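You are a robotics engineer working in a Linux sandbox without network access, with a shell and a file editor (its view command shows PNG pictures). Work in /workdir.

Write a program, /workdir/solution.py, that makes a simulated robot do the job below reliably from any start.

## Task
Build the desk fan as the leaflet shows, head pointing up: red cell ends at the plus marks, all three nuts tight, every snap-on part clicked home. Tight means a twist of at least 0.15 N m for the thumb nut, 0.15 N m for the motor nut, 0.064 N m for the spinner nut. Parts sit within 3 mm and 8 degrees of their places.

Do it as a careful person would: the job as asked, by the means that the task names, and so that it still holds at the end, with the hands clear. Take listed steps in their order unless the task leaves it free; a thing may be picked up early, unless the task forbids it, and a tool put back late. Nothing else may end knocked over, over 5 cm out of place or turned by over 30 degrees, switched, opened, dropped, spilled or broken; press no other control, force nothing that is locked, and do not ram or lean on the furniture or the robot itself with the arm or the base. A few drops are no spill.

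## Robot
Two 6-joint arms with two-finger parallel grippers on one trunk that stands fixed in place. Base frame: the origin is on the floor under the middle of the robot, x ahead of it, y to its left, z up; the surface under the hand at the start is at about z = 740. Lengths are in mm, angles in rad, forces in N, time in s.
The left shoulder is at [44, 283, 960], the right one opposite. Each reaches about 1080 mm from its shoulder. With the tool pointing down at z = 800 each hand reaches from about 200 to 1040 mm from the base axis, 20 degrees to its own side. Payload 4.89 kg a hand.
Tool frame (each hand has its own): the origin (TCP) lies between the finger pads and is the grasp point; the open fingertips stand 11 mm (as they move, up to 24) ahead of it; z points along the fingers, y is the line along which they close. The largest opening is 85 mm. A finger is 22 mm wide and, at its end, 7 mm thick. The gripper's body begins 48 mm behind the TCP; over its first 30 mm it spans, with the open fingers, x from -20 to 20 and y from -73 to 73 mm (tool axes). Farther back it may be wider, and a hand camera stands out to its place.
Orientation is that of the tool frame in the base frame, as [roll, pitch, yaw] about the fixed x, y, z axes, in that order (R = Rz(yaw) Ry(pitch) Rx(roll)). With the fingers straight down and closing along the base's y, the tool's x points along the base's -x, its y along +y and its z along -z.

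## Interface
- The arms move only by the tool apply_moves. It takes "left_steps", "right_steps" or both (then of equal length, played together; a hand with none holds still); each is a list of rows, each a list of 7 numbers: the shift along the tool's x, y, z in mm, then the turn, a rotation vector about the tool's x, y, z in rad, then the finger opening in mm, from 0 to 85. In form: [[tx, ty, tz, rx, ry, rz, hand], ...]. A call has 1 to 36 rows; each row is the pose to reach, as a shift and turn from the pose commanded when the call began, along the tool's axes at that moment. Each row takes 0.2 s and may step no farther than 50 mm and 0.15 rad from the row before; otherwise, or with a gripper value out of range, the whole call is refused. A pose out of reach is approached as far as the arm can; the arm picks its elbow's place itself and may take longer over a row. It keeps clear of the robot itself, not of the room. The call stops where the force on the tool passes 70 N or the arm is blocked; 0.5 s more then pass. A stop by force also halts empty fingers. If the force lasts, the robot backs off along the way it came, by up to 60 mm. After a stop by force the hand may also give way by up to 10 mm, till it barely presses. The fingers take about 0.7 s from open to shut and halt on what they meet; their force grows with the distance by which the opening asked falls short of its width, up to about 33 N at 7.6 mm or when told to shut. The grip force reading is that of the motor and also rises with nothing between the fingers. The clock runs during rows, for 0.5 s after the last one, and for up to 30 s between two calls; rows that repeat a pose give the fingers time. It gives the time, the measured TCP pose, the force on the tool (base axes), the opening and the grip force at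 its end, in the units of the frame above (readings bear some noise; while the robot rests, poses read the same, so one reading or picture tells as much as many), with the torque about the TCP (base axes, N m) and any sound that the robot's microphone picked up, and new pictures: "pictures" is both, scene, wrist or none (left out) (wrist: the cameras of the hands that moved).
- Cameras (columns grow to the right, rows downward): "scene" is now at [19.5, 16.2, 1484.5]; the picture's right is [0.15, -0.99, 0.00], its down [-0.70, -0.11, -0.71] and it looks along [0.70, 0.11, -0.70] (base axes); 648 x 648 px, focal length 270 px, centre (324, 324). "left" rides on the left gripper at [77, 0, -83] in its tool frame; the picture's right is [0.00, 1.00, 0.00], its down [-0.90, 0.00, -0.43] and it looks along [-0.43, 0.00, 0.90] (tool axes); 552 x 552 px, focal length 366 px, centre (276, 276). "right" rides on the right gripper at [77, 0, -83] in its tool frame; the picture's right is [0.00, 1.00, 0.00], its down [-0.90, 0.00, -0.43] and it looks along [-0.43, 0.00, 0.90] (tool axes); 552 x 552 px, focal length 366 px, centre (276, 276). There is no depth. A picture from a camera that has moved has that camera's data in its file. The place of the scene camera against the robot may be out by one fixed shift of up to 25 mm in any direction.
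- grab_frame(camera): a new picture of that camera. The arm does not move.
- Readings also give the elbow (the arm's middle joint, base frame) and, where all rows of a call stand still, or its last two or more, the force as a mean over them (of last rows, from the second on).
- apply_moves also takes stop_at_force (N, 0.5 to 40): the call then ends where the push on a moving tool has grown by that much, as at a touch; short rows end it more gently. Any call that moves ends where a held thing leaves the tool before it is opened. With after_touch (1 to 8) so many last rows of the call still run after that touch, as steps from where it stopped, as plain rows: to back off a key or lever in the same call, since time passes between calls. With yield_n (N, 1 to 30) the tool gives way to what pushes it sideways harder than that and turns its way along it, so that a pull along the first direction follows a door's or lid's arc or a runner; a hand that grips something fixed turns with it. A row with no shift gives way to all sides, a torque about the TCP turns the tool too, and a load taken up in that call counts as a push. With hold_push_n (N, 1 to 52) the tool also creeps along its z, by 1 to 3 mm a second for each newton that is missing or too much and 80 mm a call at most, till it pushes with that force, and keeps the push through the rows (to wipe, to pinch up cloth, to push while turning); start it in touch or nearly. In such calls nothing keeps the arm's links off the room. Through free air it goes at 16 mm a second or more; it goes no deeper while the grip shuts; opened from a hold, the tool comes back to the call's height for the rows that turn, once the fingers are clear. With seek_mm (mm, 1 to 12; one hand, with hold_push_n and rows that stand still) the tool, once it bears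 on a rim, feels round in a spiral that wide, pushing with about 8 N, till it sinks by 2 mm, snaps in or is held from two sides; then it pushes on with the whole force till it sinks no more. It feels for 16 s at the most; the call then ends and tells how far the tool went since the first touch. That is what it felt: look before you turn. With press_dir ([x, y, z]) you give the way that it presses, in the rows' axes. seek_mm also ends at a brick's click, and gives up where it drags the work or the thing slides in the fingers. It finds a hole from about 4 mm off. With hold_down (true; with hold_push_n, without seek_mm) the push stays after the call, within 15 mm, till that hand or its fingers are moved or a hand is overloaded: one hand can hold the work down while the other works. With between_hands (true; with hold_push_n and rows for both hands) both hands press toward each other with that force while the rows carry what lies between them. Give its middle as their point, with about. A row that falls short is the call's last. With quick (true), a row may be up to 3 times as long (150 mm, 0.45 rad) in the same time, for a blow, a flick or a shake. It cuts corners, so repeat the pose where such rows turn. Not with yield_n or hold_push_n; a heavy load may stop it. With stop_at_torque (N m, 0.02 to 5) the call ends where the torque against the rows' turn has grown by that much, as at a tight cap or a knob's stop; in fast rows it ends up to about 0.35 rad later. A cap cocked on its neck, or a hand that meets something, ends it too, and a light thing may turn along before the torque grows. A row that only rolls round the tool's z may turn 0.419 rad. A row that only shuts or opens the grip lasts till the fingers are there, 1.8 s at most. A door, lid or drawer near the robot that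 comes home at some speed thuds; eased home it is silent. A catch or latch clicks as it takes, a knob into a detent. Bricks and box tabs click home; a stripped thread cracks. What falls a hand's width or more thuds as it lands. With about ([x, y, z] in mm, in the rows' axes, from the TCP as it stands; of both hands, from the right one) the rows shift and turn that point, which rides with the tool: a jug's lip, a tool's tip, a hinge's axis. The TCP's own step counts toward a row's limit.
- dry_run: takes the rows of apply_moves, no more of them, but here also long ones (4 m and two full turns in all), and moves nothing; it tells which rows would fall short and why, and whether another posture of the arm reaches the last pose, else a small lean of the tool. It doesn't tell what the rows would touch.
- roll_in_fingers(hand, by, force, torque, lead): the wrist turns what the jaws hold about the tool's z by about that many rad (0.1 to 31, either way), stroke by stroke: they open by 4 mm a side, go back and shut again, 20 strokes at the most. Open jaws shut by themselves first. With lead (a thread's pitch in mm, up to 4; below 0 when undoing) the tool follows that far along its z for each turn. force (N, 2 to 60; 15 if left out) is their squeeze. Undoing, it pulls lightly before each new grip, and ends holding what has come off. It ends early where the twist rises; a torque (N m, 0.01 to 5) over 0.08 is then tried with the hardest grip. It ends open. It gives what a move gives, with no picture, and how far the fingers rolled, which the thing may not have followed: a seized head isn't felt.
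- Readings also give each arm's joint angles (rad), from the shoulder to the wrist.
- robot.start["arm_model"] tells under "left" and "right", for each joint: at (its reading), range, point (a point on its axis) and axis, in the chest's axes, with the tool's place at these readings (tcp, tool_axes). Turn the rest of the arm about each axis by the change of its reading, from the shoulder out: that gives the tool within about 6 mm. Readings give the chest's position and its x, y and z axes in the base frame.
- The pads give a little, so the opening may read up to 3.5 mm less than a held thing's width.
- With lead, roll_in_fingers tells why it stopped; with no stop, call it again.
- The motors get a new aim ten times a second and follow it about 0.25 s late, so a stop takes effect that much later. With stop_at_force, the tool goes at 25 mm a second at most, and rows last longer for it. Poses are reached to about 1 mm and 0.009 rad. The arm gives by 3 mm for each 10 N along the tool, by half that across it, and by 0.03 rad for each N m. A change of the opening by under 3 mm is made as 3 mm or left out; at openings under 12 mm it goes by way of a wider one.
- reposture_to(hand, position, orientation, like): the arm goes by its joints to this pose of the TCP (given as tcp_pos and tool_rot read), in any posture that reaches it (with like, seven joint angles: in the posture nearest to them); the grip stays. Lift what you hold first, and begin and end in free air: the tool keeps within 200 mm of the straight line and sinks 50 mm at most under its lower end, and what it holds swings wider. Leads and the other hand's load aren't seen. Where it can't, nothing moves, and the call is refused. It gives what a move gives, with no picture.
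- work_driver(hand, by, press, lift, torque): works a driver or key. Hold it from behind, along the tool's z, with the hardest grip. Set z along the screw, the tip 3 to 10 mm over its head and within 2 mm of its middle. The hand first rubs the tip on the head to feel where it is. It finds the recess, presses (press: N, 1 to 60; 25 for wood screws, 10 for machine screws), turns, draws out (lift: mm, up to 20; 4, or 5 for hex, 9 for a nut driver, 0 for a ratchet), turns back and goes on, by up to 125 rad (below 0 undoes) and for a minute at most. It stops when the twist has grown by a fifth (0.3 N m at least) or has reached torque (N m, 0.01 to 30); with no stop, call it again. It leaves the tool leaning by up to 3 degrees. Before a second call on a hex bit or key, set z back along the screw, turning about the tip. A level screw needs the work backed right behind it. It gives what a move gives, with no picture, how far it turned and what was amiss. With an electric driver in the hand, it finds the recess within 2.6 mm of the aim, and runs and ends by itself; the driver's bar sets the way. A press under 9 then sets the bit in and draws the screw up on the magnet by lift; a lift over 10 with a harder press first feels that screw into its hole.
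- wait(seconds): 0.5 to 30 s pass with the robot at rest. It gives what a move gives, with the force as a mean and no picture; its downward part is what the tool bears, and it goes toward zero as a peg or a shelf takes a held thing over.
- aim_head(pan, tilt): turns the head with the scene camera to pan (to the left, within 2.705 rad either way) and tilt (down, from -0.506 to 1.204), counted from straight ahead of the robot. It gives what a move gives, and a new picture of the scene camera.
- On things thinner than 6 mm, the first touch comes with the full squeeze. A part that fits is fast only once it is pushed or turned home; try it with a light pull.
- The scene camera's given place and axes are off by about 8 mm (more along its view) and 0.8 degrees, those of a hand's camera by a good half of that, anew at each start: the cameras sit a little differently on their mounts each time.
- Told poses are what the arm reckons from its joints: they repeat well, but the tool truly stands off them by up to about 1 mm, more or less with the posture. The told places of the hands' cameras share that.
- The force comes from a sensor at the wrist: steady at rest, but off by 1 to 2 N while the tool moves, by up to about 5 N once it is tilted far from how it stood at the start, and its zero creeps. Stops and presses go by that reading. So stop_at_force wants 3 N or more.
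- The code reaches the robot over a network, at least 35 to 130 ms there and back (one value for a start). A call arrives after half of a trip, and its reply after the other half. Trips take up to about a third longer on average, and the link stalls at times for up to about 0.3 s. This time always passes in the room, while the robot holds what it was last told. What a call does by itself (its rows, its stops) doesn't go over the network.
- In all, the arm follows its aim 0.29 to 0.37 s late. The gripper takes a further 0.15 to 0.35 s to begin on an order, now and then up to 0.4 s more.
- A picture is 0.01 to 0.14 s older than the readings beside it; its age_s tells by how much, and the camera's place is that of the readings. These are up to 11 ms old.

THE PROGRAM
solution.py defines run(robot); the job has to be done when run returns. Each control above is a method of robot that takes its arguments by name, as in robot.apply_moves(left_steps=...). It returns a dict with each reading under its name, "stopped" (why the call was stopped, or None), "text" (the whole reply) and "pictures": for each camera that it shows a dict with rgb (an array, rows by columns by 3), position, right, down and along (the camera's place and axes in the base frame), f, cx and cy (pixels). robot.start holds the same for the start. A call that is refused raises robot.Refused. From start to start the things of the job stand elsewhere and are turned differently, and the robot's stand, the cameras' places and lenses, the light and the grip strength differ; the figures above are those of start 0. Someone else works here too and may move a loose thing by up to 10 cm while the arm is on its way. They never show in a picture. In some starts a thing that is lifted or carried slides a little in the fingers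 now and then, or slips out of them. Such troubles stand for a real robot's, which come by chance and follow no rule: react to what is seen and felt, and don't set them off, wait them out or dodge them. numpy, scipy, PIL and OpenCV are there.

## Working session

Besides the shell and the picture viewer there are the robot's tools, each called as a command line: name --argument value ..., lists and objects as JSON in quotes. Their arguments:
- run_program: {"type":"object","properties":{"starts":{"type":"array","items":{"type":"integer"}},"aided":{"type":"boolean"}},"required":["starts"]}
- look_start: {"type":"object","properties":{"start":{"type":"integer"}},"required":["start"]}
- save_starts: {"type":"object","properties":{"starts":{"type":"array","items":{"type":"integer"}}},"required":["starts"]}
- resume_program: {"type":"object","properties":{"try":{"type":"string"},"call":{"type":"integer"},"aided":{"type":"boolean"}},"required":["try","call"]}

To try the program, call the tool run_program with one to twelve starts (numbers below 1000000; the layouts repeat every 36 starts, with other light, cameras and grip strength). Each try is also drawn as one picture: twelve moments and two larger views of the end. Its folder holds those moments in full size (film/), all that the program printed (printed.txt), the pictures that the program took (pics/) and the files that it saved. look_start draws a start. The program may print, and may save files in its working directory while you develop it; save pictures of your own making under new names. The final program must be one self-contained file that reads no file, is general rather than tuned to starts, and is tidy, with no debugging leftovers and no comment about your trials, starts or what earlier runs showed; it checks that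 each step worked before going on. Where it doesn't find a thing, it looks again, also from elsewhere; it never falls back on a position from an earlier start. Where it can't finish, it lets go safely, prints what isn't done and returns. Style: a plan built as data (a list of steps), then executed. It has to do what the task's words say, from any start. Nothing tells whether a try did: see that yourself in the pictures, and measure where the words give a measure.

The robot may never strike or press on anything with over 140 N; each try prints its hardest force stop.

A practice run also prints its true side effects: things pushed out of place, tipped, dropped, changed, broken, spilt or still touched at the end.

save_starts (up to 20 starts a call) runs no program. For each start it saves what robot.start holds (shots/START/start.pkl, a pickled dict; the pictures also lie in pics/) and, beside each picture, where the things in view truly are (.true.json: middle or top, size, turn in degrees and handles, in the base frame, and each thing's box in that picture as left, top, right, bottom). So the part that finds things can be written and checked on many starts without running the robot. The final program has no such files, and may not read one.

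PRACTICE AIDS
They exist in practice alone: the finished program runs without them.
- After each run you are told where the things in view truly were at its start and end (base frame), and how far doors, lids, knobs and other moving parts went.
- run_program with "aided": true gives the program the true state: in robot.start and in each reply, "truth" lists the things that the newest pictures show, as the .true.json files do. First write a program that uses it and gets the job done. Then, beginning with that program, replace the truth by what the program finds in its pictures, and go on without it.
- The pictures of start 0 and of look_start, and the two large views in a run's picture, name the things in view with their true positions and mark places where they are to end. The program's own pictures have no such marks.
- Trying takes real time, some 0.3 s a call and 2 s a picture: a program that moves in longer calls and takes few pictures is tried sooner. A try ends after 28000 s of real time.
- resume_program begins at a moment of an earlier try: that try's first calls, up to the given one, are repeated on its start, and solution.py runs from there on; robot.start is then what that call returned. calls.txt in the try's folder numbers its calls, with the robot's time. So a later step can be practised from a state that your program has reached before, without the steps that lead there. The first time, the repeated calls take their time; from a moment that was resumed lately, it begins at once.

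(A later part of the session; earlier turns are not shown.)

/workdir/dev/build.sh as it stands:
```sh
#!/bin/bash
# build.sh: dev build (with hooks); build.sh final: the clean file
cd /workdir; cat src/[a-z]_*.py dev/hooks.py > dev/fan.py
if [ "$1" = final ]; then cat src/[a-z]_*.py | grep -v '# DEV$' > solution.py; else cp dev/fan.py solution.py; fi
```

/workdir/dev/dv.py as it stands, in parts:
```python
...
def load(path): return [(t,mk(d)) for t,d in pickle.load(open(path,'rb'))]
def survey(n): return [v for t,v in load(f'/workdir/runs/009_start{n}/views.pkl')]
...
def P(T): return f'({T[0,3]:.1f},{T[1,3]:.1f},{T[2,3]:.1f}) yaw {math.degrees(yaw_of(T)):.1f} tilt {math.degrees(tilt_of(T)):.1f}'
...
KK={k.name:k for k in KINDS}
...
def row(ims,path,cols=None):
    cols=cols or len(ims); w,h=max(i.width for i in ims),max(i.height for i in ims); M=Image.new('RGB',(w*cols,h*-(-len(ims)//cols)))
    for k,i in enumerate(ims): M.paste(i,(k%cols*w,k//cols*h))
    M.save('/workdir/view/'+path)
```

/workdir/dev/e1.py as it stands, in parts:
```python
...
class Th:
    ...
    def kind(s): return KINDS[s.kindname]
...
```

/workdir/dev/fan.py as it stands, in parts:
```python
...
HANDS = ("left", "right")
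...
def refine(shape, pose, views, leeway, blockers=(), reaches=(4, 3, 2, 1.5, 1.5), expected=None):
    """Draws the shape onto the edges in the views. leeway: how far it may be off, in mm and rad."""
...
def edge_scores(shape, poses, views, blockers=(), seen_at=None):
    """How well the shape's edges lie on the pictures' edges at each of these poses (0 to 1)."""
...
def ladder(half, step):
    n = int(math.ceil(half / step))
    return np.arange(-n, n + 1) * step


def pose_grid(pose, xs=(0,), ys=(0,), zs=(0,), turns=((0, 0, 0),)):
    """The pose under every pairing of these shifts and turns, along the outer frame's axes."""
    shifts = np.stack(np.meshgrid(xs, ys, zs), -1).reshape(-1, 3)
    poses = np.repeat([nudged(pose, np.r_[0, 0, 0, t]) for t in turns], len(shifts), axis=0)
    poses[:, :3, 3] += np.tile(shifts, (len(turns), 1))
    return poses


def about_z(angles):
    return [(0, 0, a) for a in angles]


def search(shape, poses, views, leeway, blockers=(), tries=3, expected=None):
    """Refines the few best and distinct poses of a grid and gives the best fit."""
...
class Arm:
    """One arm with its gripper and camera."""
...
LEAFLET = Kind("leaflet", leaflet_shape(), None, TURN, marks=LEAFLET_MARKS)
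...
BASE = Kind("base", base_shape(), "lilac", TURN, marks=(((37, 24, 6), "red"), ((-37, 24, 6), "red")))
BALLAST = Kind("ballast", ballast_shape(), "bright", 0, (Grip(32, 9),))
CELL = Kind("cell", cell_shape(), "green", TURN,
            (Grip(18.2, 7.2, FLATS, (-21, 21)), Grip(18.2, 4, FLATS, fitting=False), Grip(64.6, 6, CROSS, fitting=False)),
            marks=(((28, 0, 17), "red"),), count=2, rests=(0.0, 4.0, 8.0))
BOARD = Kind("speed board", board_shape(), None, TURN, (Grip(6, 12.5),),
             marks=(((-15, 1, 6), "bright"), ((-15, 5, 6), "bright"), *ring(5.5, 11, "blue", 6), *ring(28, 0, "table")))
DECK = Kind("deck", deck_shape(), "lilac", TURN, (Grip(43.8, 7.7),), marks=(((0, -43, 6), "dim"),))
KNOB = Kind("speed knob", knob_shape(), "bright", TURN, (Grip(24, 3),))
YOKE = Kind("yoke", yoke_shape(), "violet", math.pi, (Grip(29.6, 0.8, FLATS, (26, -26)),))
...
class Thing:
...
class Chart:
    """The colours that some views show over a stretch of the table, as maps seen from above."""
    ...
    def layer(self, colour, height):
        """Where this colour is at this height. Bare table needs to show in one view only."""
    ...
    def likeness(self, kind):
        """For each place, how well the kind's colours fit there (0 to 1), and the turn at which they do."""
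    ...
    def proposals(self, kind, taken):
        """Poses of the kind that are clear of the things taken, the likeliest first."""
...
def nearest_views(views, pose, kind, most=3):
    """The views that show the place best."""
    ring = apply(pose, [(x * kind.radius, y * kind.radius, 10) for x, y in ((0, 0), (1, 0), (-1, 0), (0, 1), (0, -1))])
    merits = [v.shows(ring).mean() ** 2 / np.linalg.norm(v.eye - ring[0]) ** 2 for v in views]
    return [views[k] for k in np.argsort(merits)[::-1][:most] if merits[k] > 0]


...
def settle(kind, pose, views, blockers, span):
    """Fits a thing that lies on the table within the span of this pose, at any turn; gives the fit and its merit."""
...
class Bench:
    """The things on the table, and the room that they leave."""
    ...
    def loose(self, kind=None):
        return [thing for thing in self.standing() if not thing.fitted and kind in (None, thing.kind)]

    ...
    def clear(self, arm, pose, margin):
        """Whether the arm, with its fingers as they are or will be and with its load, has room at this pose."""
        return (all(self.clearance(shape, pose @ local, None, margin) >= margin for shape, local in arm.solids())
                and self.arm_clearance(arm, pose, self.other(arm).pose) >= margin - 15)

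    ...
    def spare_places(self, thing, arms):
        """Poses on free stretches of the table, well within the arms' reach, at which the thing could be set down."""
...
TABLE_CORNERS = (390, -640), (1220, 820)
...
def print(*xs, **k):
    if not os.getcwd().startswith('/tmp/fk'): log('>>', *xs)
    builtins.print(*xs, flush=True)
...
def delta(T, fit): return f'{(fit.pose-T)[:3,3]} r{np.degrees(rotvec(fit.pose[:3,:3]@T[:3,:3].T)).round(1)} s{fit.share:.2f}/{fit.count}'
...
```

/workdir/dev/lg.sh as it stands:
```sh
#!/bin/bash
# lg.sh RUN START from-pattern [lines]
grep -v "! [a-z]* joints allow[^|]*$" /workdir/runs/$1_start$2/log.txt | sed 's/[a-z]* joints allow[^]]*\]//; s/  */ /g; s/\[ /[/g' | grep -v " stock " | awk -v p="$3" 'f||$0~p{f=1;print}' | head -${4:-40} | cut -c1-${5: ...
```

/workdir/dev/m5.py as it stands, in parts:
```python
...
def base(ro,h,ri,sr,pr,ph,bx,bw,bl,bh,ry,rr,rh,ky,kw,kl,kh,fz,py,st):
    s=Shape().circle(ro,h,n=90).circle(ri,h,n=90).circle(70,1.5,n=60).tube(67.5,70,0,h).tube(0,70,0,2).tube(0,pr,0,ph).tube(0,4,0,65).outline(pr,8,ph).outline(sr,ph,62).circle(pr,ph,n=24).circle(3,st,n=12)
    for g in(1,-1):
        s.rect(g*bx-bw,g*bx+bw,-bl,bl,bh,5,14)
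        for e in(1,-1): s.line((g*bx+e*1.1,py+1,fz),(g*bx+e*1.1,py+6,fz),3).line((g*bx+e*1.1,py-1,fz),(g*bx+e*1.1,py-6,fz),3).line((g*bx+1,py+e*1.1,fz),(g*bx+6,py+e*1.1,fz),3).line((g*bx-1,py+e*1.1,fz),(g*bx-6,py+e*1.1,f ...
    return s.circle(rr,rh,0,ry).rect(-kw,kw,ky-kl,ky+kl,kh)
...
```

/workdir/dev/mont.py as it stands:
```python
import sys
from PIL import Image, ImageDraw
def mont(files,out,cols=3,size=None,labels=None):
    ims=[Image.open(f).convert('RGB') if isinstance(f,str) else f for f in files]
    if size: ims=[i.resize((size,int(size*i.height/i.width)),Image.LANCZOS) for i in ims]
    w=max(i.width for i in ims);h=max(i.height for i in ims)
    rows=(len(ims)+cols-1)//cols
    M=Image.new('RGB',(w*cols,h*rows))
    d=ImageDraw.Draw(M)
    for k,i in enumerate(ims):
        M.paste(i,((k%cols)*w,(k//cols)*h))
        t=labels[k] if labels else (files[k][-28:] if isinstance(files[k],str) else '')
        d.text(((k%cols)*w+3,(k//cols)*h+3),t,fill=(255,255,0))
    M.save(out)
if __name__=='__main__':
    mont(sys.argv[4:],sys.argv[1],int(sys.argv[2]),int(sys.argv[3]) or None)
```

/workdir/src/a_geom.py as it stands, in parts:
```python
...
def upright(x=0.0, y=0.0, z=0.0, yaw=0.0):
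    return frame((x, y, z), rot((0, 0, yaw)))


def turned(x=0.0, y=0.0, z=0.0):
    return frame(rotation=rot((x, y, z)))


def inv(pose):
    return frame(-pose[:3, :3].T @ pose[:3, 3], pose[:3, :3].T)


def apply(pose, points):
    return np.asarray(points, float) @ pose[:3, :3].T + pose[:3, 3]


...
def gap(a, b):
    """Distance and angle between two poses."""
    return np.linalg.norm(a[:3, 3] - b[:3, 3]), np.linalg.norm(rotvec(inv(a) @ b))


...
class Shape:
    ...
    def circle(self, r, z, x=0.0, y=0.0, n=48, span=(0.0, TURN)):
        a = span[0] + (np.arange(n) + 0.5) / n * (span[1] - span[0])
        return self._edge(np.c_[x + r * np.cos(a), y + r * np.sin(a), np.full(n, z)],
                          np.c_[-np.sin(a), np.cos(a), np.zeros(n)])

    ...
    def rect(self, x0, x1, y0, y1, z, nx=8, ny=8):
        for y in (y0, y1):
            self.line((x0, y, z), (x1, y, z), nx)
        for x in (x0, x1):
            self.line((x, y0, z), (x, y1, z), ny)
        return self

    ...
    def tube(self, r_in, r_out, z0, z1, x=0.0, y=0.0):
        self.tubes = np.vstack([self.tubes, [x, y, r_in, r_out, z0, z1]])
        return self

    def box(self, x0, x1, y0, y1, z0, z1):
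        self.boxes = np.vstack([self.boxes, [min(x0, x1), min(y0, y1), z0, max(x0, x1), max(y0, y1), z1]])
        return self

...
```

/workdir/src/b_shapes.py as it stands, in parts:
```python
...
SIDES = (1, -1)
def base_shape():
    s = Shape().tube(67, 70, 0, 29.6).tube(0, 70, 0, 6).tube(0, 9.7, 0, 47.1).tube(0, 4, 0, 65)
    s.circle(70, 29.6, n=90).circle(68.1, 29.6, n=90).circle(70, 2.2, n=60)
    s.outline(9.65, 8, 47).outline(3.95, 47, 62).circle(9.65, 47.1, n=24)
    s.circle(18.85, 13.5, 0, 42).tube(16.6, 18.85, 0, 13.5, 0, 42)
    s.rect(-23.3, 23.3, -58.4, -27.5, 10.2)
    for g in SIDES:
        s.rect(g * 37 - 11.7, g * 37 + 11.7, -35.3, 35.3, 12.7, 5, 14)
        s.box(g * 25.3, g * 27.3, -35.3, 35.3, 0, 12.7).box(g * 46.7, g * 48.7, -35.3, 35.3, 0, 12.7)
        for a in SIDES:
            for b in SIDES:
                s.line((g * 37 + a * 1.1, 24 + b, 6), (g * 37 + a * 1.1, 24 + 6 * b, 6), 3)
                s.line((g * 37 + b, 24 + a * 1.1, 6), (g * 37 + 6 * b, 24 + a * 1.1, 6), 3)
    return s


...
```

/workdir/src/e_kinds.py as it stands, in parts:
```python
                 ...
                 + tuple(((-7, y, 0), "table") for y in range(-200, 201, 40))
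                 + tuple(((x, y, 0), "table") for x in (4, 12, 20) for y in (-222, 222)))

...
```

View /workdir/view/a.png

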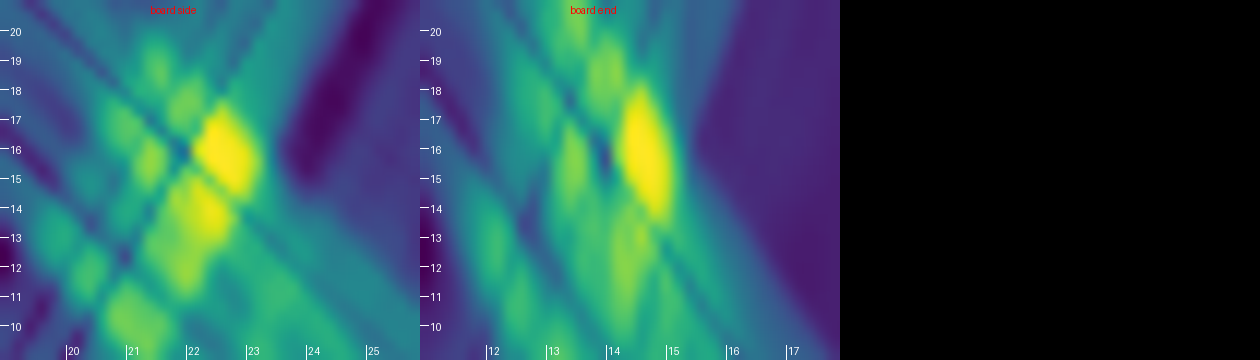

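```bash
cd /workdir && python - <<'E'
import re
p='src/b_shapes.py'; s=open(p).read()
a=s.index("    s.circle(18.85, 13.5, 0, 42)"); b=s.index("        for a in SIDES:\n            for b in SIDES:")
s=s[:a]+'''    s.circle(18.9, 13.7, 0, 42, 36).circle(16.7, 12.2, 0, 42, 24).tube(16.6, 18.85, 0, 13.5, 0, 42)
    s.rect(-22.6, 22.6, -57.65, -28.35, 15.8).rect(-21.4, 21.4, -56.45, -29.55, 15.8, 4, 4)
    for g in SIDES:
        s.rect(g * 37 - 11.75, g * 37 + 11.75, -35.3, 35.3, 13, 5, 14)
        s.rect(g * 37 - 10.45, g * 37 + 10.45, -34.05, 34.05, 13, 3, 7)
        s.box(g * 25.3, g * 26.8, -35.3, 35.3, 0, 12.7).box(g * 47.2, g * 48.7, -35.3, 35.3, 0, 12.7)
'''+s[b:]
open(p,'w').write(s)
p='src/a_geom.py'; s=open(p).read()
s=s.rstrip('\n')+'''


class Group:
    """Shapes at fixed poses, which are fitted as one."""

    def __init__(self, members):
        self.members = list(members)

    @property
    def telling(self):
        return Group((shape if math.hypot(*pose[:2, 3]) > 5 else shape.telling, pose) for shape, pose in self.members)

    def edges(self, eye):
        parts = [(pose, *shape.edges(apply(inv(pose), eye))) for shape, pose in self.members]
        return (np.vstack([apply(pose, points) for pose, points, _ in parts]),
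                np.vstack([tangents @ pose[:3, :3].T for pose, _, tangents in parts]))

    def hides(self, points, eye, grow):
        hidden = np.zeros(len(points), bool)
        for shape, pose in self.members:
            hidden[~hidden] = shape.hides(apply(inv(pose), points[~hidden]), apply(inv(pose), eye), grow)
        return hidden
'''
open(p,'w').write(s)
E
dev/build.sh; cd dev; cat > t5.py <<'E'
from dv import *
import glob,time
def fit_fan(things,views,span=4):
    fan_=[t for t in things if t.fitted]; base=[t for t in fan_ if t.kind is BASE][0]
    fan=Group((t.kind.shape,inv(base.pose)@t.pose) for t in fan_); blockers=[]
    lee=[1,1,.3,0,0,.01]; shifts=ladder(span,1.0); yaws=ladder(math.pi/2,.012)
    kept=refine(fan,base.pose,views,lee,blockers,(2,1.5,1.5))
    moved=search(fan,pose_grid(base.pose,shifts,shifts),views,lee,blockers,2)
    sc=edge_scores(fan.telling,pose_grid(moved.pose,turns=about_z(yaws)),views,blockers)
    tur=refine(fan,moved.pose@turned(z=yaws[sc.argmax()]),views,lee,blockers,(2,1.5,1.5))
    tel=lambda f: refine(fan.telling,f.pose,views,np.zeros(6),blockers,(1.5,))
    return base,[(f,tel(f)) for f in (kept,moved,tur)]
for s in (0,1,2,4):
    print('##',s); things=None
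    fs=sorted(glob.glob(f'../runs/012_start{s}/views/*_fan_*'))
    order=[(BALLAST,upright(0,42,6)),(CELL,upright(37,0,6,math.pi/2)),(CELL,upright(-37,0,6,math.pi/2)),(BOARD,upright(0,-43,12.2)),(DECK,upright(0,0,25.6)),(KNOB,upright(0,-43,34))]
    for f in fs[:10]:
        n=int(f.split('/')[-1][:4]); V,T=kept('012',s,n)
        if things is None: things=[t for t in T if t.kind is BASE]
        k=sum(t.fitted for t in T)-1
        new=None
        if k>len(things)-1: kd,loc=order[len(things)-1]; new=Thing(kd,things[0].pose@loc,True); things.append(new)
        t0=time.time(); base,R=fit_fan(things,V)
        print(n,k,P(R[0][0].pose)[:30],' | '.join(delta(base.pose,a)[:40]+f' s{a.share:.2f} t{b.share:.2f}/{b.count}' if i==0 else f'{gap(a.pose,R[0][0].pose)[0]:.1f} {math.degrees(gap(a.pose,R[0][0].pose)[1]):.1f} s{a.share:.2f} t{b.share:.2f}' for i,(a,b) in enumerate(R)).replace('  ',' '),f'{time.time()-t0:.1f}s')
        ch=R[0][0].pose@inv(base.pose)
        for t in things: t.pose=ch@t.pose
        if new:
            fit=refine(new.kind.shape,new.pose,V,[.7,.7,.5,0,0,.02*bool(new.kind.period)],[t.solid for t in things if t is not new]); print('      ',new.kind.name,delta(new.pose,fit)); new.pose=fit.pose
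E
python t5.py
```

```text
## 0
61 0 (743.0,122.0,740.1) yaw -90.8  [-0.15 -0.05 -0.12] r[ 0. 0. -0.] s0.91 s0.91 t0.95/769 | 0.0 0.0 s0.91 t0.95 | 0.0 0.0 s0.91 t0.95 0.3s
85 1 (743.1,122.1,740.1) yaw -90.7  [ 0.11 0.13 -0.01] r[-0. 0. 0.] s0.86 s0.86 t0.85/1035 | 0.0 0.0 s0.85 t0.85 | 0.0 0.0 s0.85 t0.85 0.3s
       ballast [-0.07  0.08 -0.33] r[0. 0. 0.] s0.79/331
109 2 (742.4,121.4,740.1) yaw -91.0  [-0.7 -0.65 0.03] r[ 0.  0. -0.3] s0 s0.81 t0.80/1148 | 0.1 0.1 s0.83 t0.81 | 0.1 0.1 s0.83 t0.81 0.3s
       cell [-0.12 -0.21  0.08] r[0.  0.  0.1] s0.82/219
133 3 (742.8,122.0,740.0) yaw -91.0  [ 0.39 0.55 -0.12] r[ 0. -0. -0.] s0.65 s0.65 t0.68/1280 | 0.4 0.2 s0.78 t0.72 | 0.4 0.4 s0.77 t0.71 0.4s
       cell [ 0.96 -0.38 -0.72] r[ 0.   0.  -0.2] s0.87/219
160 4 (743.1,122.0,740.1) yaw -90.9  [ 0.31 -0.02 0.07] r[-0.  0.  0.1] s0 s0.81 t0.77/1599 | 0.0 0.0 s0.81 t0.77 | 0.0 0.0 s0.80 t0.77 0.4s
       speed board [ 0.12 -0.03 -0.07] r[ 0.  -0.   0.2] s0.76/329
188 5 (743.5,122.2,740.2) yaw -90.7  [0.36 0.28 0.14] r[-0. -0.  0.2] s0.73 s0.73 t0.86/124 | 0.0 0.0 s0.73 t0.86 | 0.1 0.1 s0.74 t0.90 0.3s
       deck [0.02 0.04 0.05] r[-0.  -0.   0.4] s0.76/564
217 6 (743.3,122.2,740.4) yaw -90.7  [-0.17 -0.  0.16] r[0. 0. 0.] s0.75/10 s0.75 t0.81/329 | 0.0 0.0 s0.75 t0.81 | 0.1 0.0 s0.75 t0.80 0.3s
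       speed knob [0.05 0.   0.2 ] r[-0.  0.  0.] s0.82/329
280 6 (743.1,122.1,740.2) yaw -90.7  [-0.2 -0.09 -0.21] r[-0. -0. -0.] s0.71 s0.71 t0.83/329 | 0.0 0.0 s0.72 t0.83 | 0.1 0.0 s0.72 t0.83 0.3s
324 6 (743.1,122.3,740.4) yaw -90.6  [-0.02 0.12 0.2 ] r[-0.  0.  0.1] s0 s0.78 t0.80/329 | 0.0 0.0 s0.78 t0.79 | 0.1 0.0 s0.77 t0.80 0.3s
368 6 (743.2,122.2,740.2) yaw -90.6  [ 0.12 -0.08 -0.21] r[-0. 0. -0.] s0.76 s0.76 t0.85/330 | 0.0 0.0 s0.77 t0.84 | 0.1 0.0 s0.76 t0.85 0.3s
## 1
61 0 (639.1,186.3,739.9) yaw -85.0  [ 0.02 0.11 -0.23] r[ 0. 0. -0.] s0.91 s0.91 t0.96/769 | 0.0 0.0 s0.91 t0.96 | 0.1 0.0 s0.91 t0.96 0.3s
86 1 (638.6,186.1,739.8) yaw -85.1  [-0.46 -0.23 -0.06] r[ 0. -0. -0.1] s0 s0.87 t0.87/1033 | 0.0 0.0 s0.87 t0.87 | 0.0 0.0 s0.87 t0.88 0.3s
       ballast [-0.04 -0.32 -0.34] r[0. 0. 0.] s0.84/331
110 2 (638.9,185.7,739.9) yaw -85.2  [ 0.31 -0.38 0.03] r[ 0.  0. -0.2] s0 s0.51 t0.53/1173 | 1.6 0.0 s0.83 t0.81 | 1.7 0.2 s0.82 t0.80 0.3s
       cell [-0.19 -0.41  0.23] r[0.  0.  0.7] s0.76/229
134 3 (639.2,185.5,739.8) yaw -85.5  [ 0.25 -0.23 -0.08] r[ 0.  0. -0.2] s0 s0.60 t0.70/1297 | 1.1 0.3 s0.82 t0.81 | 1.1 0.2 s0.83 t0.81 0.3s
       cell [ 0.03 -0.98  0.01] r[ 0.  -0.   0.4] s0.86/231
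161 4 (639.4,185.2,739.7) yaw -85.7  [ 0.2 -0.27 -0.06] r[ 0.  0. -0.3] s0 s0.64 t0.71/1623 | 0.8 0.2 s0.80 t0.77 | 0.9 0.2 s0.80 t0.77 0.4s
       speed board [-0.   -0.9   0.15] r[ 0. -0.  0.] s0.80/329
189 5 (639.7,184.3,739.9) yaw -85.8  [ 0.32 -0.87 0.2 ] r[-0.  0. -0.1] s0 s0.75 t0.79/121 | 0.1 0.1 s0.75 t0.79 | 0.2 0.3 s0.76 t0.78 0.3s
       deck [ 0.05 -0.14  0.08] r[-0.   0.   0.1] s0.82/565
225 6 (639.9,184.4,740.0) yaw -85.8  [0.15 0.04 0.09] r[-0.  0.  0.1] s0.78 s0.78 t0.87/328 | 0.0 0.0 s0.78 t0.87 | 0.0 0.0 s0.78 t0.88 0.3s
       speed knob [0.08 0.01 0.26] r[0.  0.  0.1] s0.89/328
269 6 (639.8,184.3,740.1) yaw -85.7  [-0.03 -0.02 0.05] r[-0. 0. 0.] s0.79 s0.79 t0.87/329 | 0.0 0.0 s0.79 t0.88 | 0.0 0.0 s0.79 t0.87 0.3s
313 6 (639.7,184.5,739.9) yaw -85.8  [-0.1  0.15 -0.15] r[-0. 0. -0.] s0.79 s0.79 t0.86/328 | 0.0 0.0 s0.79 t0.86 | 0.0 0.0 s0.79 t0.86 0.3s
357 6 (639.8,184.4,740.0) yaw -85.8  [ 0.08 -0.06 0.11] r[-0. 0. -0.] s0.79 s0.79 t0.88/329 | 0.0 0.0 s0.78 t0.88 | 0.0 0.0 s0.79 t0.88 0.3s
## 2
61 0 (708.1,-29.3,740.2) yaw -90.9  [-0.05 -0.05 0.1 ] r[ 0. -0. -0.] s0.73 s0.73 t0.86/765 | 0.0 0.0 s0.73 t0.86 | 0.1 0.0 s0.72 t0.86 0.3s
85 1 (707.8,-29.4,740.2) yaw -90.7  [-0.24 -0.03 -0.07] r[ 0. -0.  0.1] s0 s0.65 t0.68/1031 | 0.0 0.0 s0.64 t0.68 | 0.0 0.0 s0.64 t0.69 0.3s
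       ballast [ 0.09  0.39 -0.4 ] r[ 0. -0.  0.] s0.66/331
109 2 (708.2,-29.5,740.2) yaw -91.2  [ 0.35 -0.1  0.01] r[ 0. -0. -0.5] s0 s0.36 t0.49/1150 | 1.3 0.2 s0.61 t0.63 | 1.3 0.1 s0.61 t0.63 0.3s
       cell [-0.09 -0.48 -0.15] r[0.  0.  0.4] s0.66/229
135 3 (708.1,-29.6,740.2) yaw -91.4  [-0.03 -0.09 0.01] r[ 0. -0. -0.2] s0 s0.59 t0.57/1284 | 0.0 0.0 s0.58 t0.57 | 0.0 0.4 s0.58 t0.56 0.3s
       cell [ 0.4  -0.12 -0.08] r[0. 0. 1.] s0.67/230
142 3 (707.7,-29.2,740.0) yaw -91.3  [-0.42 0.34 -0.13] r[ 0. -0.  0.1] s0 s0.57 t0.59/1292 | 0.1 0.0 s0.57 t0.59 | 0.1 0.0 s0.58 t0.59 0.3s
176 4 (708.1,-29.0,740.0) yaw -91.4  [ 0.33 0.19 -0.07] r[ 0.  0. -0.1] s0 s0.58 t0.60/1613 | 0.0 0.0 s0.58 t0.60 | 0.1 0.0 s0.59 t0.60 0.4s
       speed board [ 0.09  0.08 -0.2 ] r[-0.   0.  -0.2] s0.68/322
207 5 (708.3,-28.1,740.0) yaw -91.6  [0.26 0.93 0.07] r[ 0. -0. -0.2] s0.62 s0.62 t0.63/121 | 0.1 0.0 s0.63 t0.60 | 0.1 0.1 s0.64 t0.65 0.3s
       deck [ 0.05  0.12 -0.  ] r[ 0.  -0.  -0.4] s0.72/565
214 5 (708.5,-28.6,740.2) yaw -91.7  [ 0.2 -0.47 0.16] r[-0. -0. -0.1] s0 s0.63 t0.62/120 | 0.0 0.0 s0.64 t0.62 | 0.1 0.1 s0.63 t0.64 0.3s
243 6 (708.7,-28.4,740.2) yaw -92.1  [ 0.15 0.19 -0.02] r[-0. -0. -0.4] s0 s0.62 t0.67/331 | 0.0 0.0 s0.62 t0.68 | 0.0 0.1 s0.63 t0.70 0.3s
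       speed knob [ 0.02  0.11 -0.34] r[-0.   0.  -0.1] s0.71/331
287 6 (708.7,-28.4,740.4) yaw -92.1  [0.02 0.02 0.18] r[ 0. -0. -0.] s0.66/10 s0.66 t0.69/330 | 0.0 0.0 s0.66 t0.69 | 0.1 0.0 s0.66 t0.69 0.3s
## 4
61 0 (591.5,129.7,740.1) yaw -93.3  [-0.22 -0.03 -0.02] r[-0. -0. 0.] s0.77 s0.77 t0.90/767 | 0.0 0.0 s0.77 t0.90 | 0.0 0.0 s0.77 t0.89 0.3s
85 1 (591.6,129.8,740.0) yaw -93.2  [ 0.08 0.07 -0.06] r[-0.  0.  0.1] s0 s0.68 t0.71/1032 | 0.0 0.0 s0.69 t0.72 | 0.0 0.0 s0.69 t0.72 0.3s
       ballast [-0.19  0.56 -0.3 ] r[-0. -0. -0.] s0.70/331
109 2 (592.1,129.4,740.0) yaw -93.5  [ 0.48 -0.38 -0.03] r[ 0.  0. -0.3] s0 s0.39 t0.49/1153 | 1.5 0.0 s0.69 t0.73 | 1.6 0.1 s0.69 t0.73 0.3s
       cell [ 0.35 -0.24  0.29] r[ 0.   0.  -0.6] s0.70/227
133 3 (592.6,129.4,740.1) yaw -93.4  [0.53 0.03 0.1 ] r[-0. -0. 0.] s0.67/20 s0.67 t0.69/1292 | 0.0 0.0 s0.67 t0.69 | 0.1 0.0 s0.67 t0.70 0.3s
       cell [-0.35  0.08  0.15] r[ 0.   0.  -0.3] s0.73/224
168 4 (593.4,128.9,740.1) yaw -93.1  [ 0.77 -0.52 -0.01] r[0. 0. 0.3] s0.63 s0.63 t0.66/1614 | 0.2 0.1 s0.67 t0.69 | 0.2 0.2 s0.67 t0.69 0.4s
       speed board [ 0.27 -0.17 -0.11] r[ 0.  -0.   0.5] s0.66/328
196 5 (593.7,128.7,740.1) yaw -93.0  [ 0.26 -0.16 0.06] r[-0. -0.  0.2] s0 s0.64 t0.55/121 | 0.1 0.0 s0.66 t0.58 | 0.1 0.6 s0.65 t0.53 0.3s
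       deck [0.02 0.02 0.07] r[-0.  -0.   0.8] s0.73/564
224 6 (593.8,128.6,740.2) yaw -92.9  [ 0.15 -0.15 0. ] r[-0. -0.  0.1] s0 s0.72 t0.78/331 | 0.0 0.0 s0.73 t0.78 | 0.0 0.0 s0.72 t0.78 0.3s
       speed knob [ 0.1  -0.03  0.02] r[ 0. -0.  0.] s0.77/331
```

```bash
cd /workdir && dev/lg.sh 012 4 "== far parts" 70 200 | grep -v "load yoke\|seat deck"; cat runs/012_start4/calls.txt | sed -n '262,275p' | cut -c1-200
```

```text
== far parts fetched @224 t=455 cpu=32 mem=288 01:20
== yoke @224 t=455 cpu=38 mem=288 01:20
 [224] fan deck(593.8,128.6,765.8 y-80.0 t0.0) [0.09 0. -0.28] r[-0. -0. 8.] s0.74/497
 [224] take left yoke(756.4,434.2,740.0 y-0.6 t0.1) cost 4.1 taking 0.9 lean 0 w 29.6
 [233] gripped 29.90 off [-0.85 -0. -0.18] open 0.95 F[-0.6 -0.4 1.9] T[0.08 0.19 0.04]
 [240] touch [-0.02 -0.29 4.94] F[-0.2 0.1 0.2] T[-0.05 -0.07 0.02]
 [241] pushed [0.08 -0.39 4.84] F[-1.1 0.3 4.3] T[0.02 -0.1 0.02]
>> The yoke does not go in.
 [247] touch [0.88 0.41 4.64] F[-0.2 -0.3 0.2] T[0.01 -0.08 0.02]
 [248] pushed [0.98 0.41 4.74] F[-1.3 0.1 4.7] T[0.14 -0.08 0.04]
>> The yoke does not go in.
 [254] touch [-0.22 -0.19 4.94] F[-0.3 -0.4 0.1] T[0.01 -0.11 0.01]
 [255] pushed [-0.12 -0.29 4.84] F[-1.9 0. 7. ] T[0.13 -0.13 0.04]
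>> The yoke does not go in.
>> yoke: the yoke does not go in.
>> While freeing the hands: the yoke met something on its way down.
== yoke @258 t=537 cpu=39 mem=288 01:22
>> yoke: the yoke is not to be seen.
>> While freeing the hands: the yoke met something on its way down.
== yoke @292 t=591 cpu=41 mem=288 01:23
>> yoke: the yoke is not to be seen.
>> While freeing the hands: the yoke met something on its way down.
== yoke @326 t=646 cpu=43 mem=288 01:24
>> yoke: the yoke is not to be seen.
>> While freeing the hands: the yoke met something on its way down.
== yoke @360 t=700 cpu=46 mem=288 01:25
>> yoke: the yoke is not to be seen.
>> While freeing the hands: the yoke met something on its way down.
>> Not done: yoke, thumb nut, motor guard, first pivot cap, second pivot cap, pivot caps pushed home, motor, motor nut, rotor, spinner nut, domed guard, first push pin, second push pin, push pins push
262 543.8 s grab_frame
263 546.0 s apply_moves
264 546.1 s grab_frame
265 548.7 s apply_moves
266 548.8 s grab_frame
267 551.0 s apply_moves
268 551.1 s grab_frame
269 553.3 s apply_moves
270 553.5 s grab_frame
271 555.6 s apply_moves
272 555.9 s grab_frame
273 558.1 s apply_moves
274 558.2 s grab_frame
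275 561.3 s apply_moves
```

```bash
cd /workdir && grep -n "\[25[5-9]\]\|\[29[0-2]\]" runs/012_start4/log.txt | cut -c1-260; ls runs/012_start4 runs/012_start4/film | head -40; cd dev; python - <<'E'
from dv import *
st=pickle.load(open('../runs/012_start4/states/0258.pkl','rb'))
for k,T,*r in st['things']: print(k,P(T),r)
E
```

```text
294:  [255] ! left joints allow a turn about the tool's z of: [2.094, -3.84]
295:  [255] pushed [-0.12 -0.29  4.84] F[-1.9  0.   7. ] T[ 0.13 -0.13  0.04]
297:  [256] ! left joints allow a turn about the tool's z of: [2.094, -3.84]
299:  [257] ! left joints allow a turn about the tool's z of: [2.793, -3.142]
300:  [258] ! left joints allow a turn about the tool's z of: [2.793, -3.142]
303:  [259] ! left joints allow a turn about the tool's z of: [3.316, -2.618]
334:  [290] ! right joints allow a turn about the tool's z of: [3.665, -2.443]
335:  [291] ! left joints allow a turn about the tool's z of: [2.793, -3.142]
336:  [292] ! left joints allow a turn about the tool's z of: [2.793, -3.142]
runs/012_start4:
calls.txt
film
film.png
log.txt
pics
printed.txt
solution.py
states
views

runs/012_start4/film:
00_0s.png
01_30s.png
02_78s.png
03_106s.png
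04_139s.png
05_180s.png
06_244s.png
07_310s.png
08_387s.png
09_481s.png
10_639s.png
11_759s.png
domed guard (688.7,-240.2,739.9) yaw 86.4 tilt 0.1 [False, False]
leaflet (1129.4,-243.0,740.0) yaw -0.2 tilt 0.0 [False, False]
motor guard (569.2,-72.9,739.8) yaw 91.0 tilt 0.1 [False, False]
rotor (809.0,570.6,739.8) yaw 33.4 tilt 0.0 [False, False]
deck (593.9,128.6,765.6) yaw -71.9 tilt 0.0 [True, True]
yoke (756.5,434.0,739.7) yaw -0.6 tilt 0.1 [False, False]
base (594.0,128.6,740.9) yaw -75.1 tilt 0.0 [True, False]
cell holder (541.9,480.5,739.0) yaw -86.6 tilt 0.1 [False, False]
spinner nut (517.0,-289.4,739.8) yaw 0.0 tilt 0.0 [False, False]
pivot cap (751.6,91.3,740.4) yaw 66.3 tilt 0.0 [False, False]
motor nut (729.7,-38.3,740.3) yaw 0.0 tilt 0.0 [False, False]
pivot cap (801.1,-7.9,740.4) yaw 134.6 tilt 0.0 [False, False]
thumb nut (471.9,95.4,739.6) yaw 0.0 tilt 0.0 [False, False]
speed board (552.6,118.7,752.9) yaw -75.3 tilt 1.1 [True, True]
motor (732.1,155.4,740.1) yaw -16.5 tilt 0.1 [False, False]
hub plug (694.6,276.4,740.0) yaw 0.0 tilt 0.0 [False, False]
speed knob (552.9,115.2,774.0) yaw -83.0 tilt 0.9 [True, True]
cell (584.3,164.1,747.3) yaw 14.1 tilt 1.3 [True, False]
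ballast (634.4,140.0,746.4) yaw 44.9 tilt 0.5 [True, False]
cell (604.3,93.3,745.5) yaw 14.9 tilt 0.7 [True, False]
push pin (761.9,305.4,738.1) yaw -0.0 tilt 0.0 [False, False]
push pin (659.8,558.3,739.2) yaw -0.0 tilt 0.0 [False, False]
```

```bash
cd /workdir && python -c "
from PIL import Image
a=Image.open('runs/012_start4/film/11_759s.png'); print(a.size)"; sed -n '256,260p' runs/012_start4/calls.txt; ls runs/012_start4/pics | tail -5; cd dev; python - <<'E'
from dv import *
st=pickle.load(open('../runs/012_start4/states/0258.pkl','rb'))
class L: reply={}
arms=[Arm(L,h) for h in HANDS]
b=Bench(arms,[Thing(KK[k],*r) for k,*r in st['things']]); b.places,b.inland=st['places'],st['inland']
y=b.loose(YOKE)[0]; arms[0].load=y
for p in b.spare_places(y,arms[:1]): print(P(p))
E
```

```text
(640, 400)
256 529.5 s apply_moves
257 535.0 s apply_moves
258 536.6 s apply_moves
259 541.2 s apply_moves
260 541.4 s grab_frame
432_right.png
434_right.json
434_right.png
436_right.json
436_right.png
(890.0,380.0,740.0) yaw -0.6 tilt 0.0
(890.0,380.0,740.0) yaw 44.4 tilt 0.0
(890.0,380.0,740.0) yaw 89.4 tilt 0.0
(890.0,380.0,740.0) yaw 134.4 tilt 0.0
(890.0,380.0,740.0) yaw 179.4 tilt 0.0
(890.0,380.0,740.0) yaw -135.6 tilt 0.0
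(890.0,380.0,740.0) yaw -90.6 tilt 0.0
(890.0,380.0,740.0) yaw -45.6 tilt 0.0
(890.0,210.0,740.0) yaw -0.6 tilt 0.0
(890.0,210.0,740.0) yaw 44.4 tilt 0.0
(890.0,210.0,740.0) yaw 89.4 tilt 0.0
(890.0,210.0,740.0) yaw 134.4 tilt 0.0
(890.0,210.0,740.0) yaw 179.4 tilt 0.0
(890.0,210.0,740.0) yaw -135.6 tilt 0.0
(890.0,210.0,740.0) yaw -90.6 tilt 0.0
(890.0,210.0,740.0) yaw -45.6 tilt 0.0
```

View /workdir/runs/012_start4/film/11_759s.png

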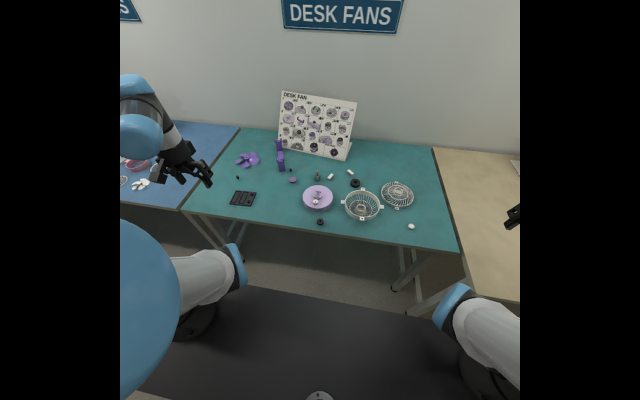

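```bash
cd /workdir/dev; python - <<'E'
from dv import *
for N in (0,1,2,4,5,6,7,8,9,10,11,12):
    print(N,[P(T) for k,T in pickle.load(open(f'found{N}.pkl','rb')) if k=='leaflet'])
for s in (0,1,2,4):
    st=pickle.load(open(sorted(glob.glob(f'../runs/012_start{s}/states/*.pkl'))[1],'rb'))
    print(s,[P(T) for k,T,*r in st['things'] if k=='leaflet'])
V,T=kept('012',4,34)
ch=Chart(V,*TABLE_CORNERS)
for p in islice(ch.proposals(LEAFLET,[]),5):
    near=nearest_views(V,p,LEAFLET); fit,m=settle(LEAFLET,p,near,[],6+4.5); print(P(p),'->',P(fit.pose),fit.share,fit.count,m)
im=[Image.fromarray(ch.layer(c,h)[92:-92,92:-92]).resize((664,1168)).transpose(Image.TRANSVERSE).resize((876,498)) for c,h in (('table',0),('bright',8))]
row(im,'a.png')
E
```

```text
0 ['(987.1,114.8,739.4) yaw -3.2 tilt 0.2']
1 ['(885.3,282.7,739.9) yaw 3.2 tilt 0.0']
2 ['(987.0,1.1,740.4) yaw 1.5 tilt 0.1']
4 ['(1129.2,-226.0,740.0) yaw 0.0 tilt 0.0']
5 ['(991.7,90.0,740.6) yaw 6.2 tilt 0.0']
6 ['(1050.3,231.0,740.0) yaw 1.9 tilt 0.0']
7 ['(906.9,82.3,740.0) yaw 2.5 tilt 0.0']
8 ['(992.9,215.7,740.3) yaw -4.2 tilt 0.0']
9 ['(994.6,115.5,740.0) yaw -0.6 tilt 0.0']
10 ['(1010.9,77.1,739.6) yaw -1.1 tilt 0.0']
11 ['(1181.6,366.8,740.0) yaw -0.1 tilt 0.0']
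12 ['(1047.1,-58.5,740.1) yaw -4.0 tilt 0.0']
0 ['(987.4,115.3,741.0) yaw -3.2 tilt 0.2']
1 ['(1128.2,-124.0,739.7) yaw 0.0 tilt 0.0']
2 ['(987.8,0.8,740.6) yaw 1.5 tilt 0.1']
4 ['(1129.4,-243.0,740.0) yaw -0.2 tilt 0.0']
(885.0,210.0,740.0) yaw 0.0 tilt 0.0 -> (888.5,215.5,740.9) yaw 0.4 tilt 0.0 0.540161672330626 179 0.49742147688007493
(1120.0,-235.0,740.0) yaw 0.0 tilt 0.0 -> (1129.4,-243.0,740.0) yaw -0.2 tilt 0.0 0.7789143414156301 93 0.7789143414156301
(892.5,80.0,740.0) yaw 3.6 tilt 0.0 -> (892.4,93.8,740.5) yaw 0.9 tilt 0.1 0.4895857694949548 179 0.38338885625891683
(882.5,340.0,740.0) yaw 0.0 tilt 0.0 -> (886.1,344.8,740.2) yaw 0.6 tilt 0.0 0.4417643316652174 168 0.33851697208377707
(1100.0,237.5,740.0) yaw -176.4 tilt 0.0 -> (1087.7,225.2,740.0) yaw -179.0 tilt 0.0 0.0 0 0.0
```

View /workdir/view/a.png

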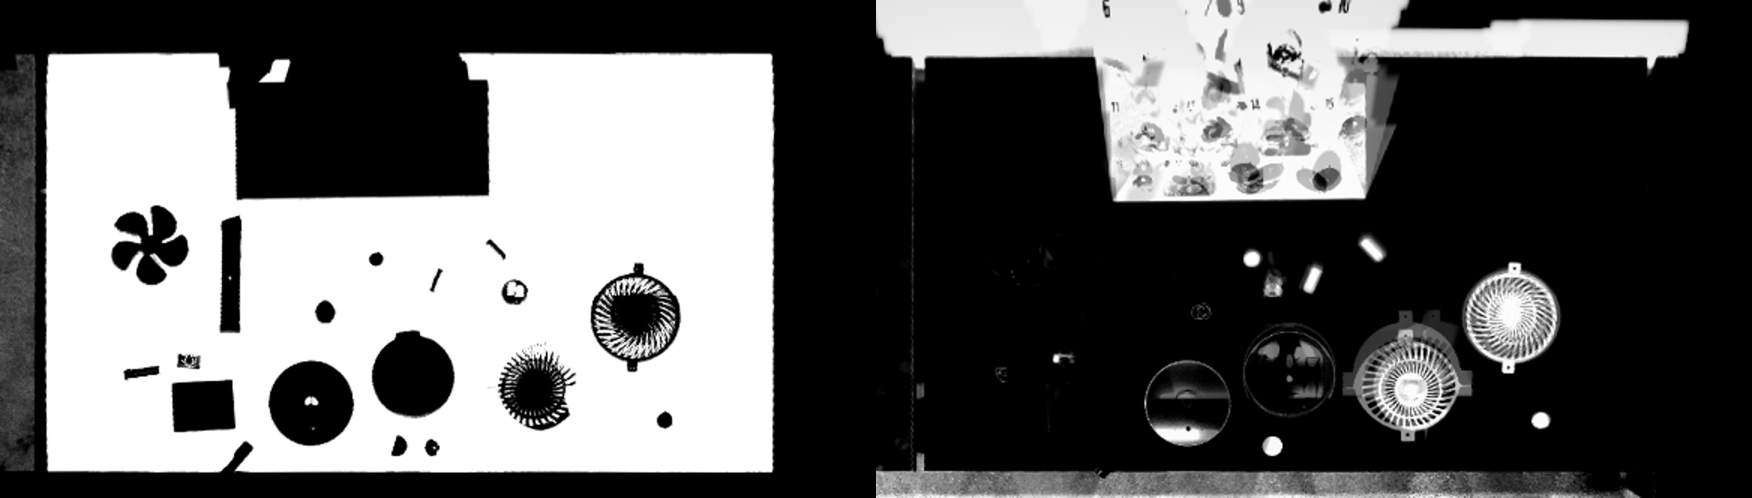

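```bash
cd /workdir && python - <<'E'
p='src/e_kinds.py'; s=open(p).read()
s=s.replace("for x in (4, 12, 20) for y in (-222, 222)))","for x in range(4, 60, 8) for y in (-224, 224)))")
open(p,'w').write(s)
E
dev/build.sh; cd dev; python - <<'E'
from dv import *
S=[(N,survey(N)) for N in (0,1,2,4,5,6,7,8,9,10,11,12)]+[(f'r{s}',kept('012',s,34)[0]) for s in (0,1,2,4)]
for N,V in S:
    ch=Chart(V,*TABLE_CORNERS); sc,_=ch.likeness(LEAFLET)
    print(N,[(P(p)[:-14],round(float(sc[int((p[1,3]-ch.low[1])/2.5),int((p[0,3]-ch.low[0])/2.5)]),2)) for p in islice(ch.proposals(LEAFLET,[]),2)])
    for v in V: v.cache.clear()
E
```

```text
0 [('(982.5,120.0,740.0) yaw', 0.98), ('(1175.0,97.5,740.0) yaw ', 0.69)]
1 [('(882.5,285.0,740.0) ya', 0.99), ('(1072.5,290.0,740.0) yaw -', 0.69)]
2 [('(982.5,-5.0,740.0) ya', 0.98), ('(1210.0,7.5,740.0) yaw -', 0.66)]
4 [('(885.0,210.0,740.0) ya', 0.97), ('(1027.5,227.5,740.0) ya', 0.68)]
5 [('(987.5,85.0,740.0) ya', 0.98), ('(1185.0,100.0,740.0) yaw -', 0.66)]
6 [('(1045.0,232.5,740.0) ya', 0.96), ('(780.0,-190.0,740.0) yaw -', 0.61)]
7 [('(905.0,85.0,740.0) ya', 0.98), ('(1082.5,90.0,740.0) yaw ', 0.68)]
8 [('(987.5,217.5,740.0) yaw', 0.98), ('(1122.5,240.0,740.0) yaw -', 0.65)]
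9 [('(990.0,115.0,740.0) ya', 0.98), ('(1190.0,110.0,740.0) yaw ', 0.67)]
10 [('(1010.0,75.0,740.0) ya', 0.98), ('(1197.5,70.0,740.0) yaw -', 0.64)]
11 [('(950.0,82.5,740.0) yaw', 0.99), ('(1127.5,72.5,740.0) yaw ', 0.67)]
12 [('(1040.0,-62.5,740.0) yaw', 0.96), ('(1112.5,-175.0,740.0) yaw -', 0.56)]
r0 [('(985.0,120.0,740.0) yaw', 0.98), ('(1177.5,97.5,740.0) yaw ', 0.7)]
r1 [('(882.5,285.0,740.0) ya', 0.99), ('(1065.0,290.0,740.0) yaw -', 0.68)]
r2 [('(982.5,-5.0,740.0) ya', 0.98), ('(1200.0,7.5,740.0) yaw -', 0.66)]
r4 [('(885.0,210.0,740.0) ya', 0.97), ('(1027.5,227.5,740.0) yaw', 0.68)]
```

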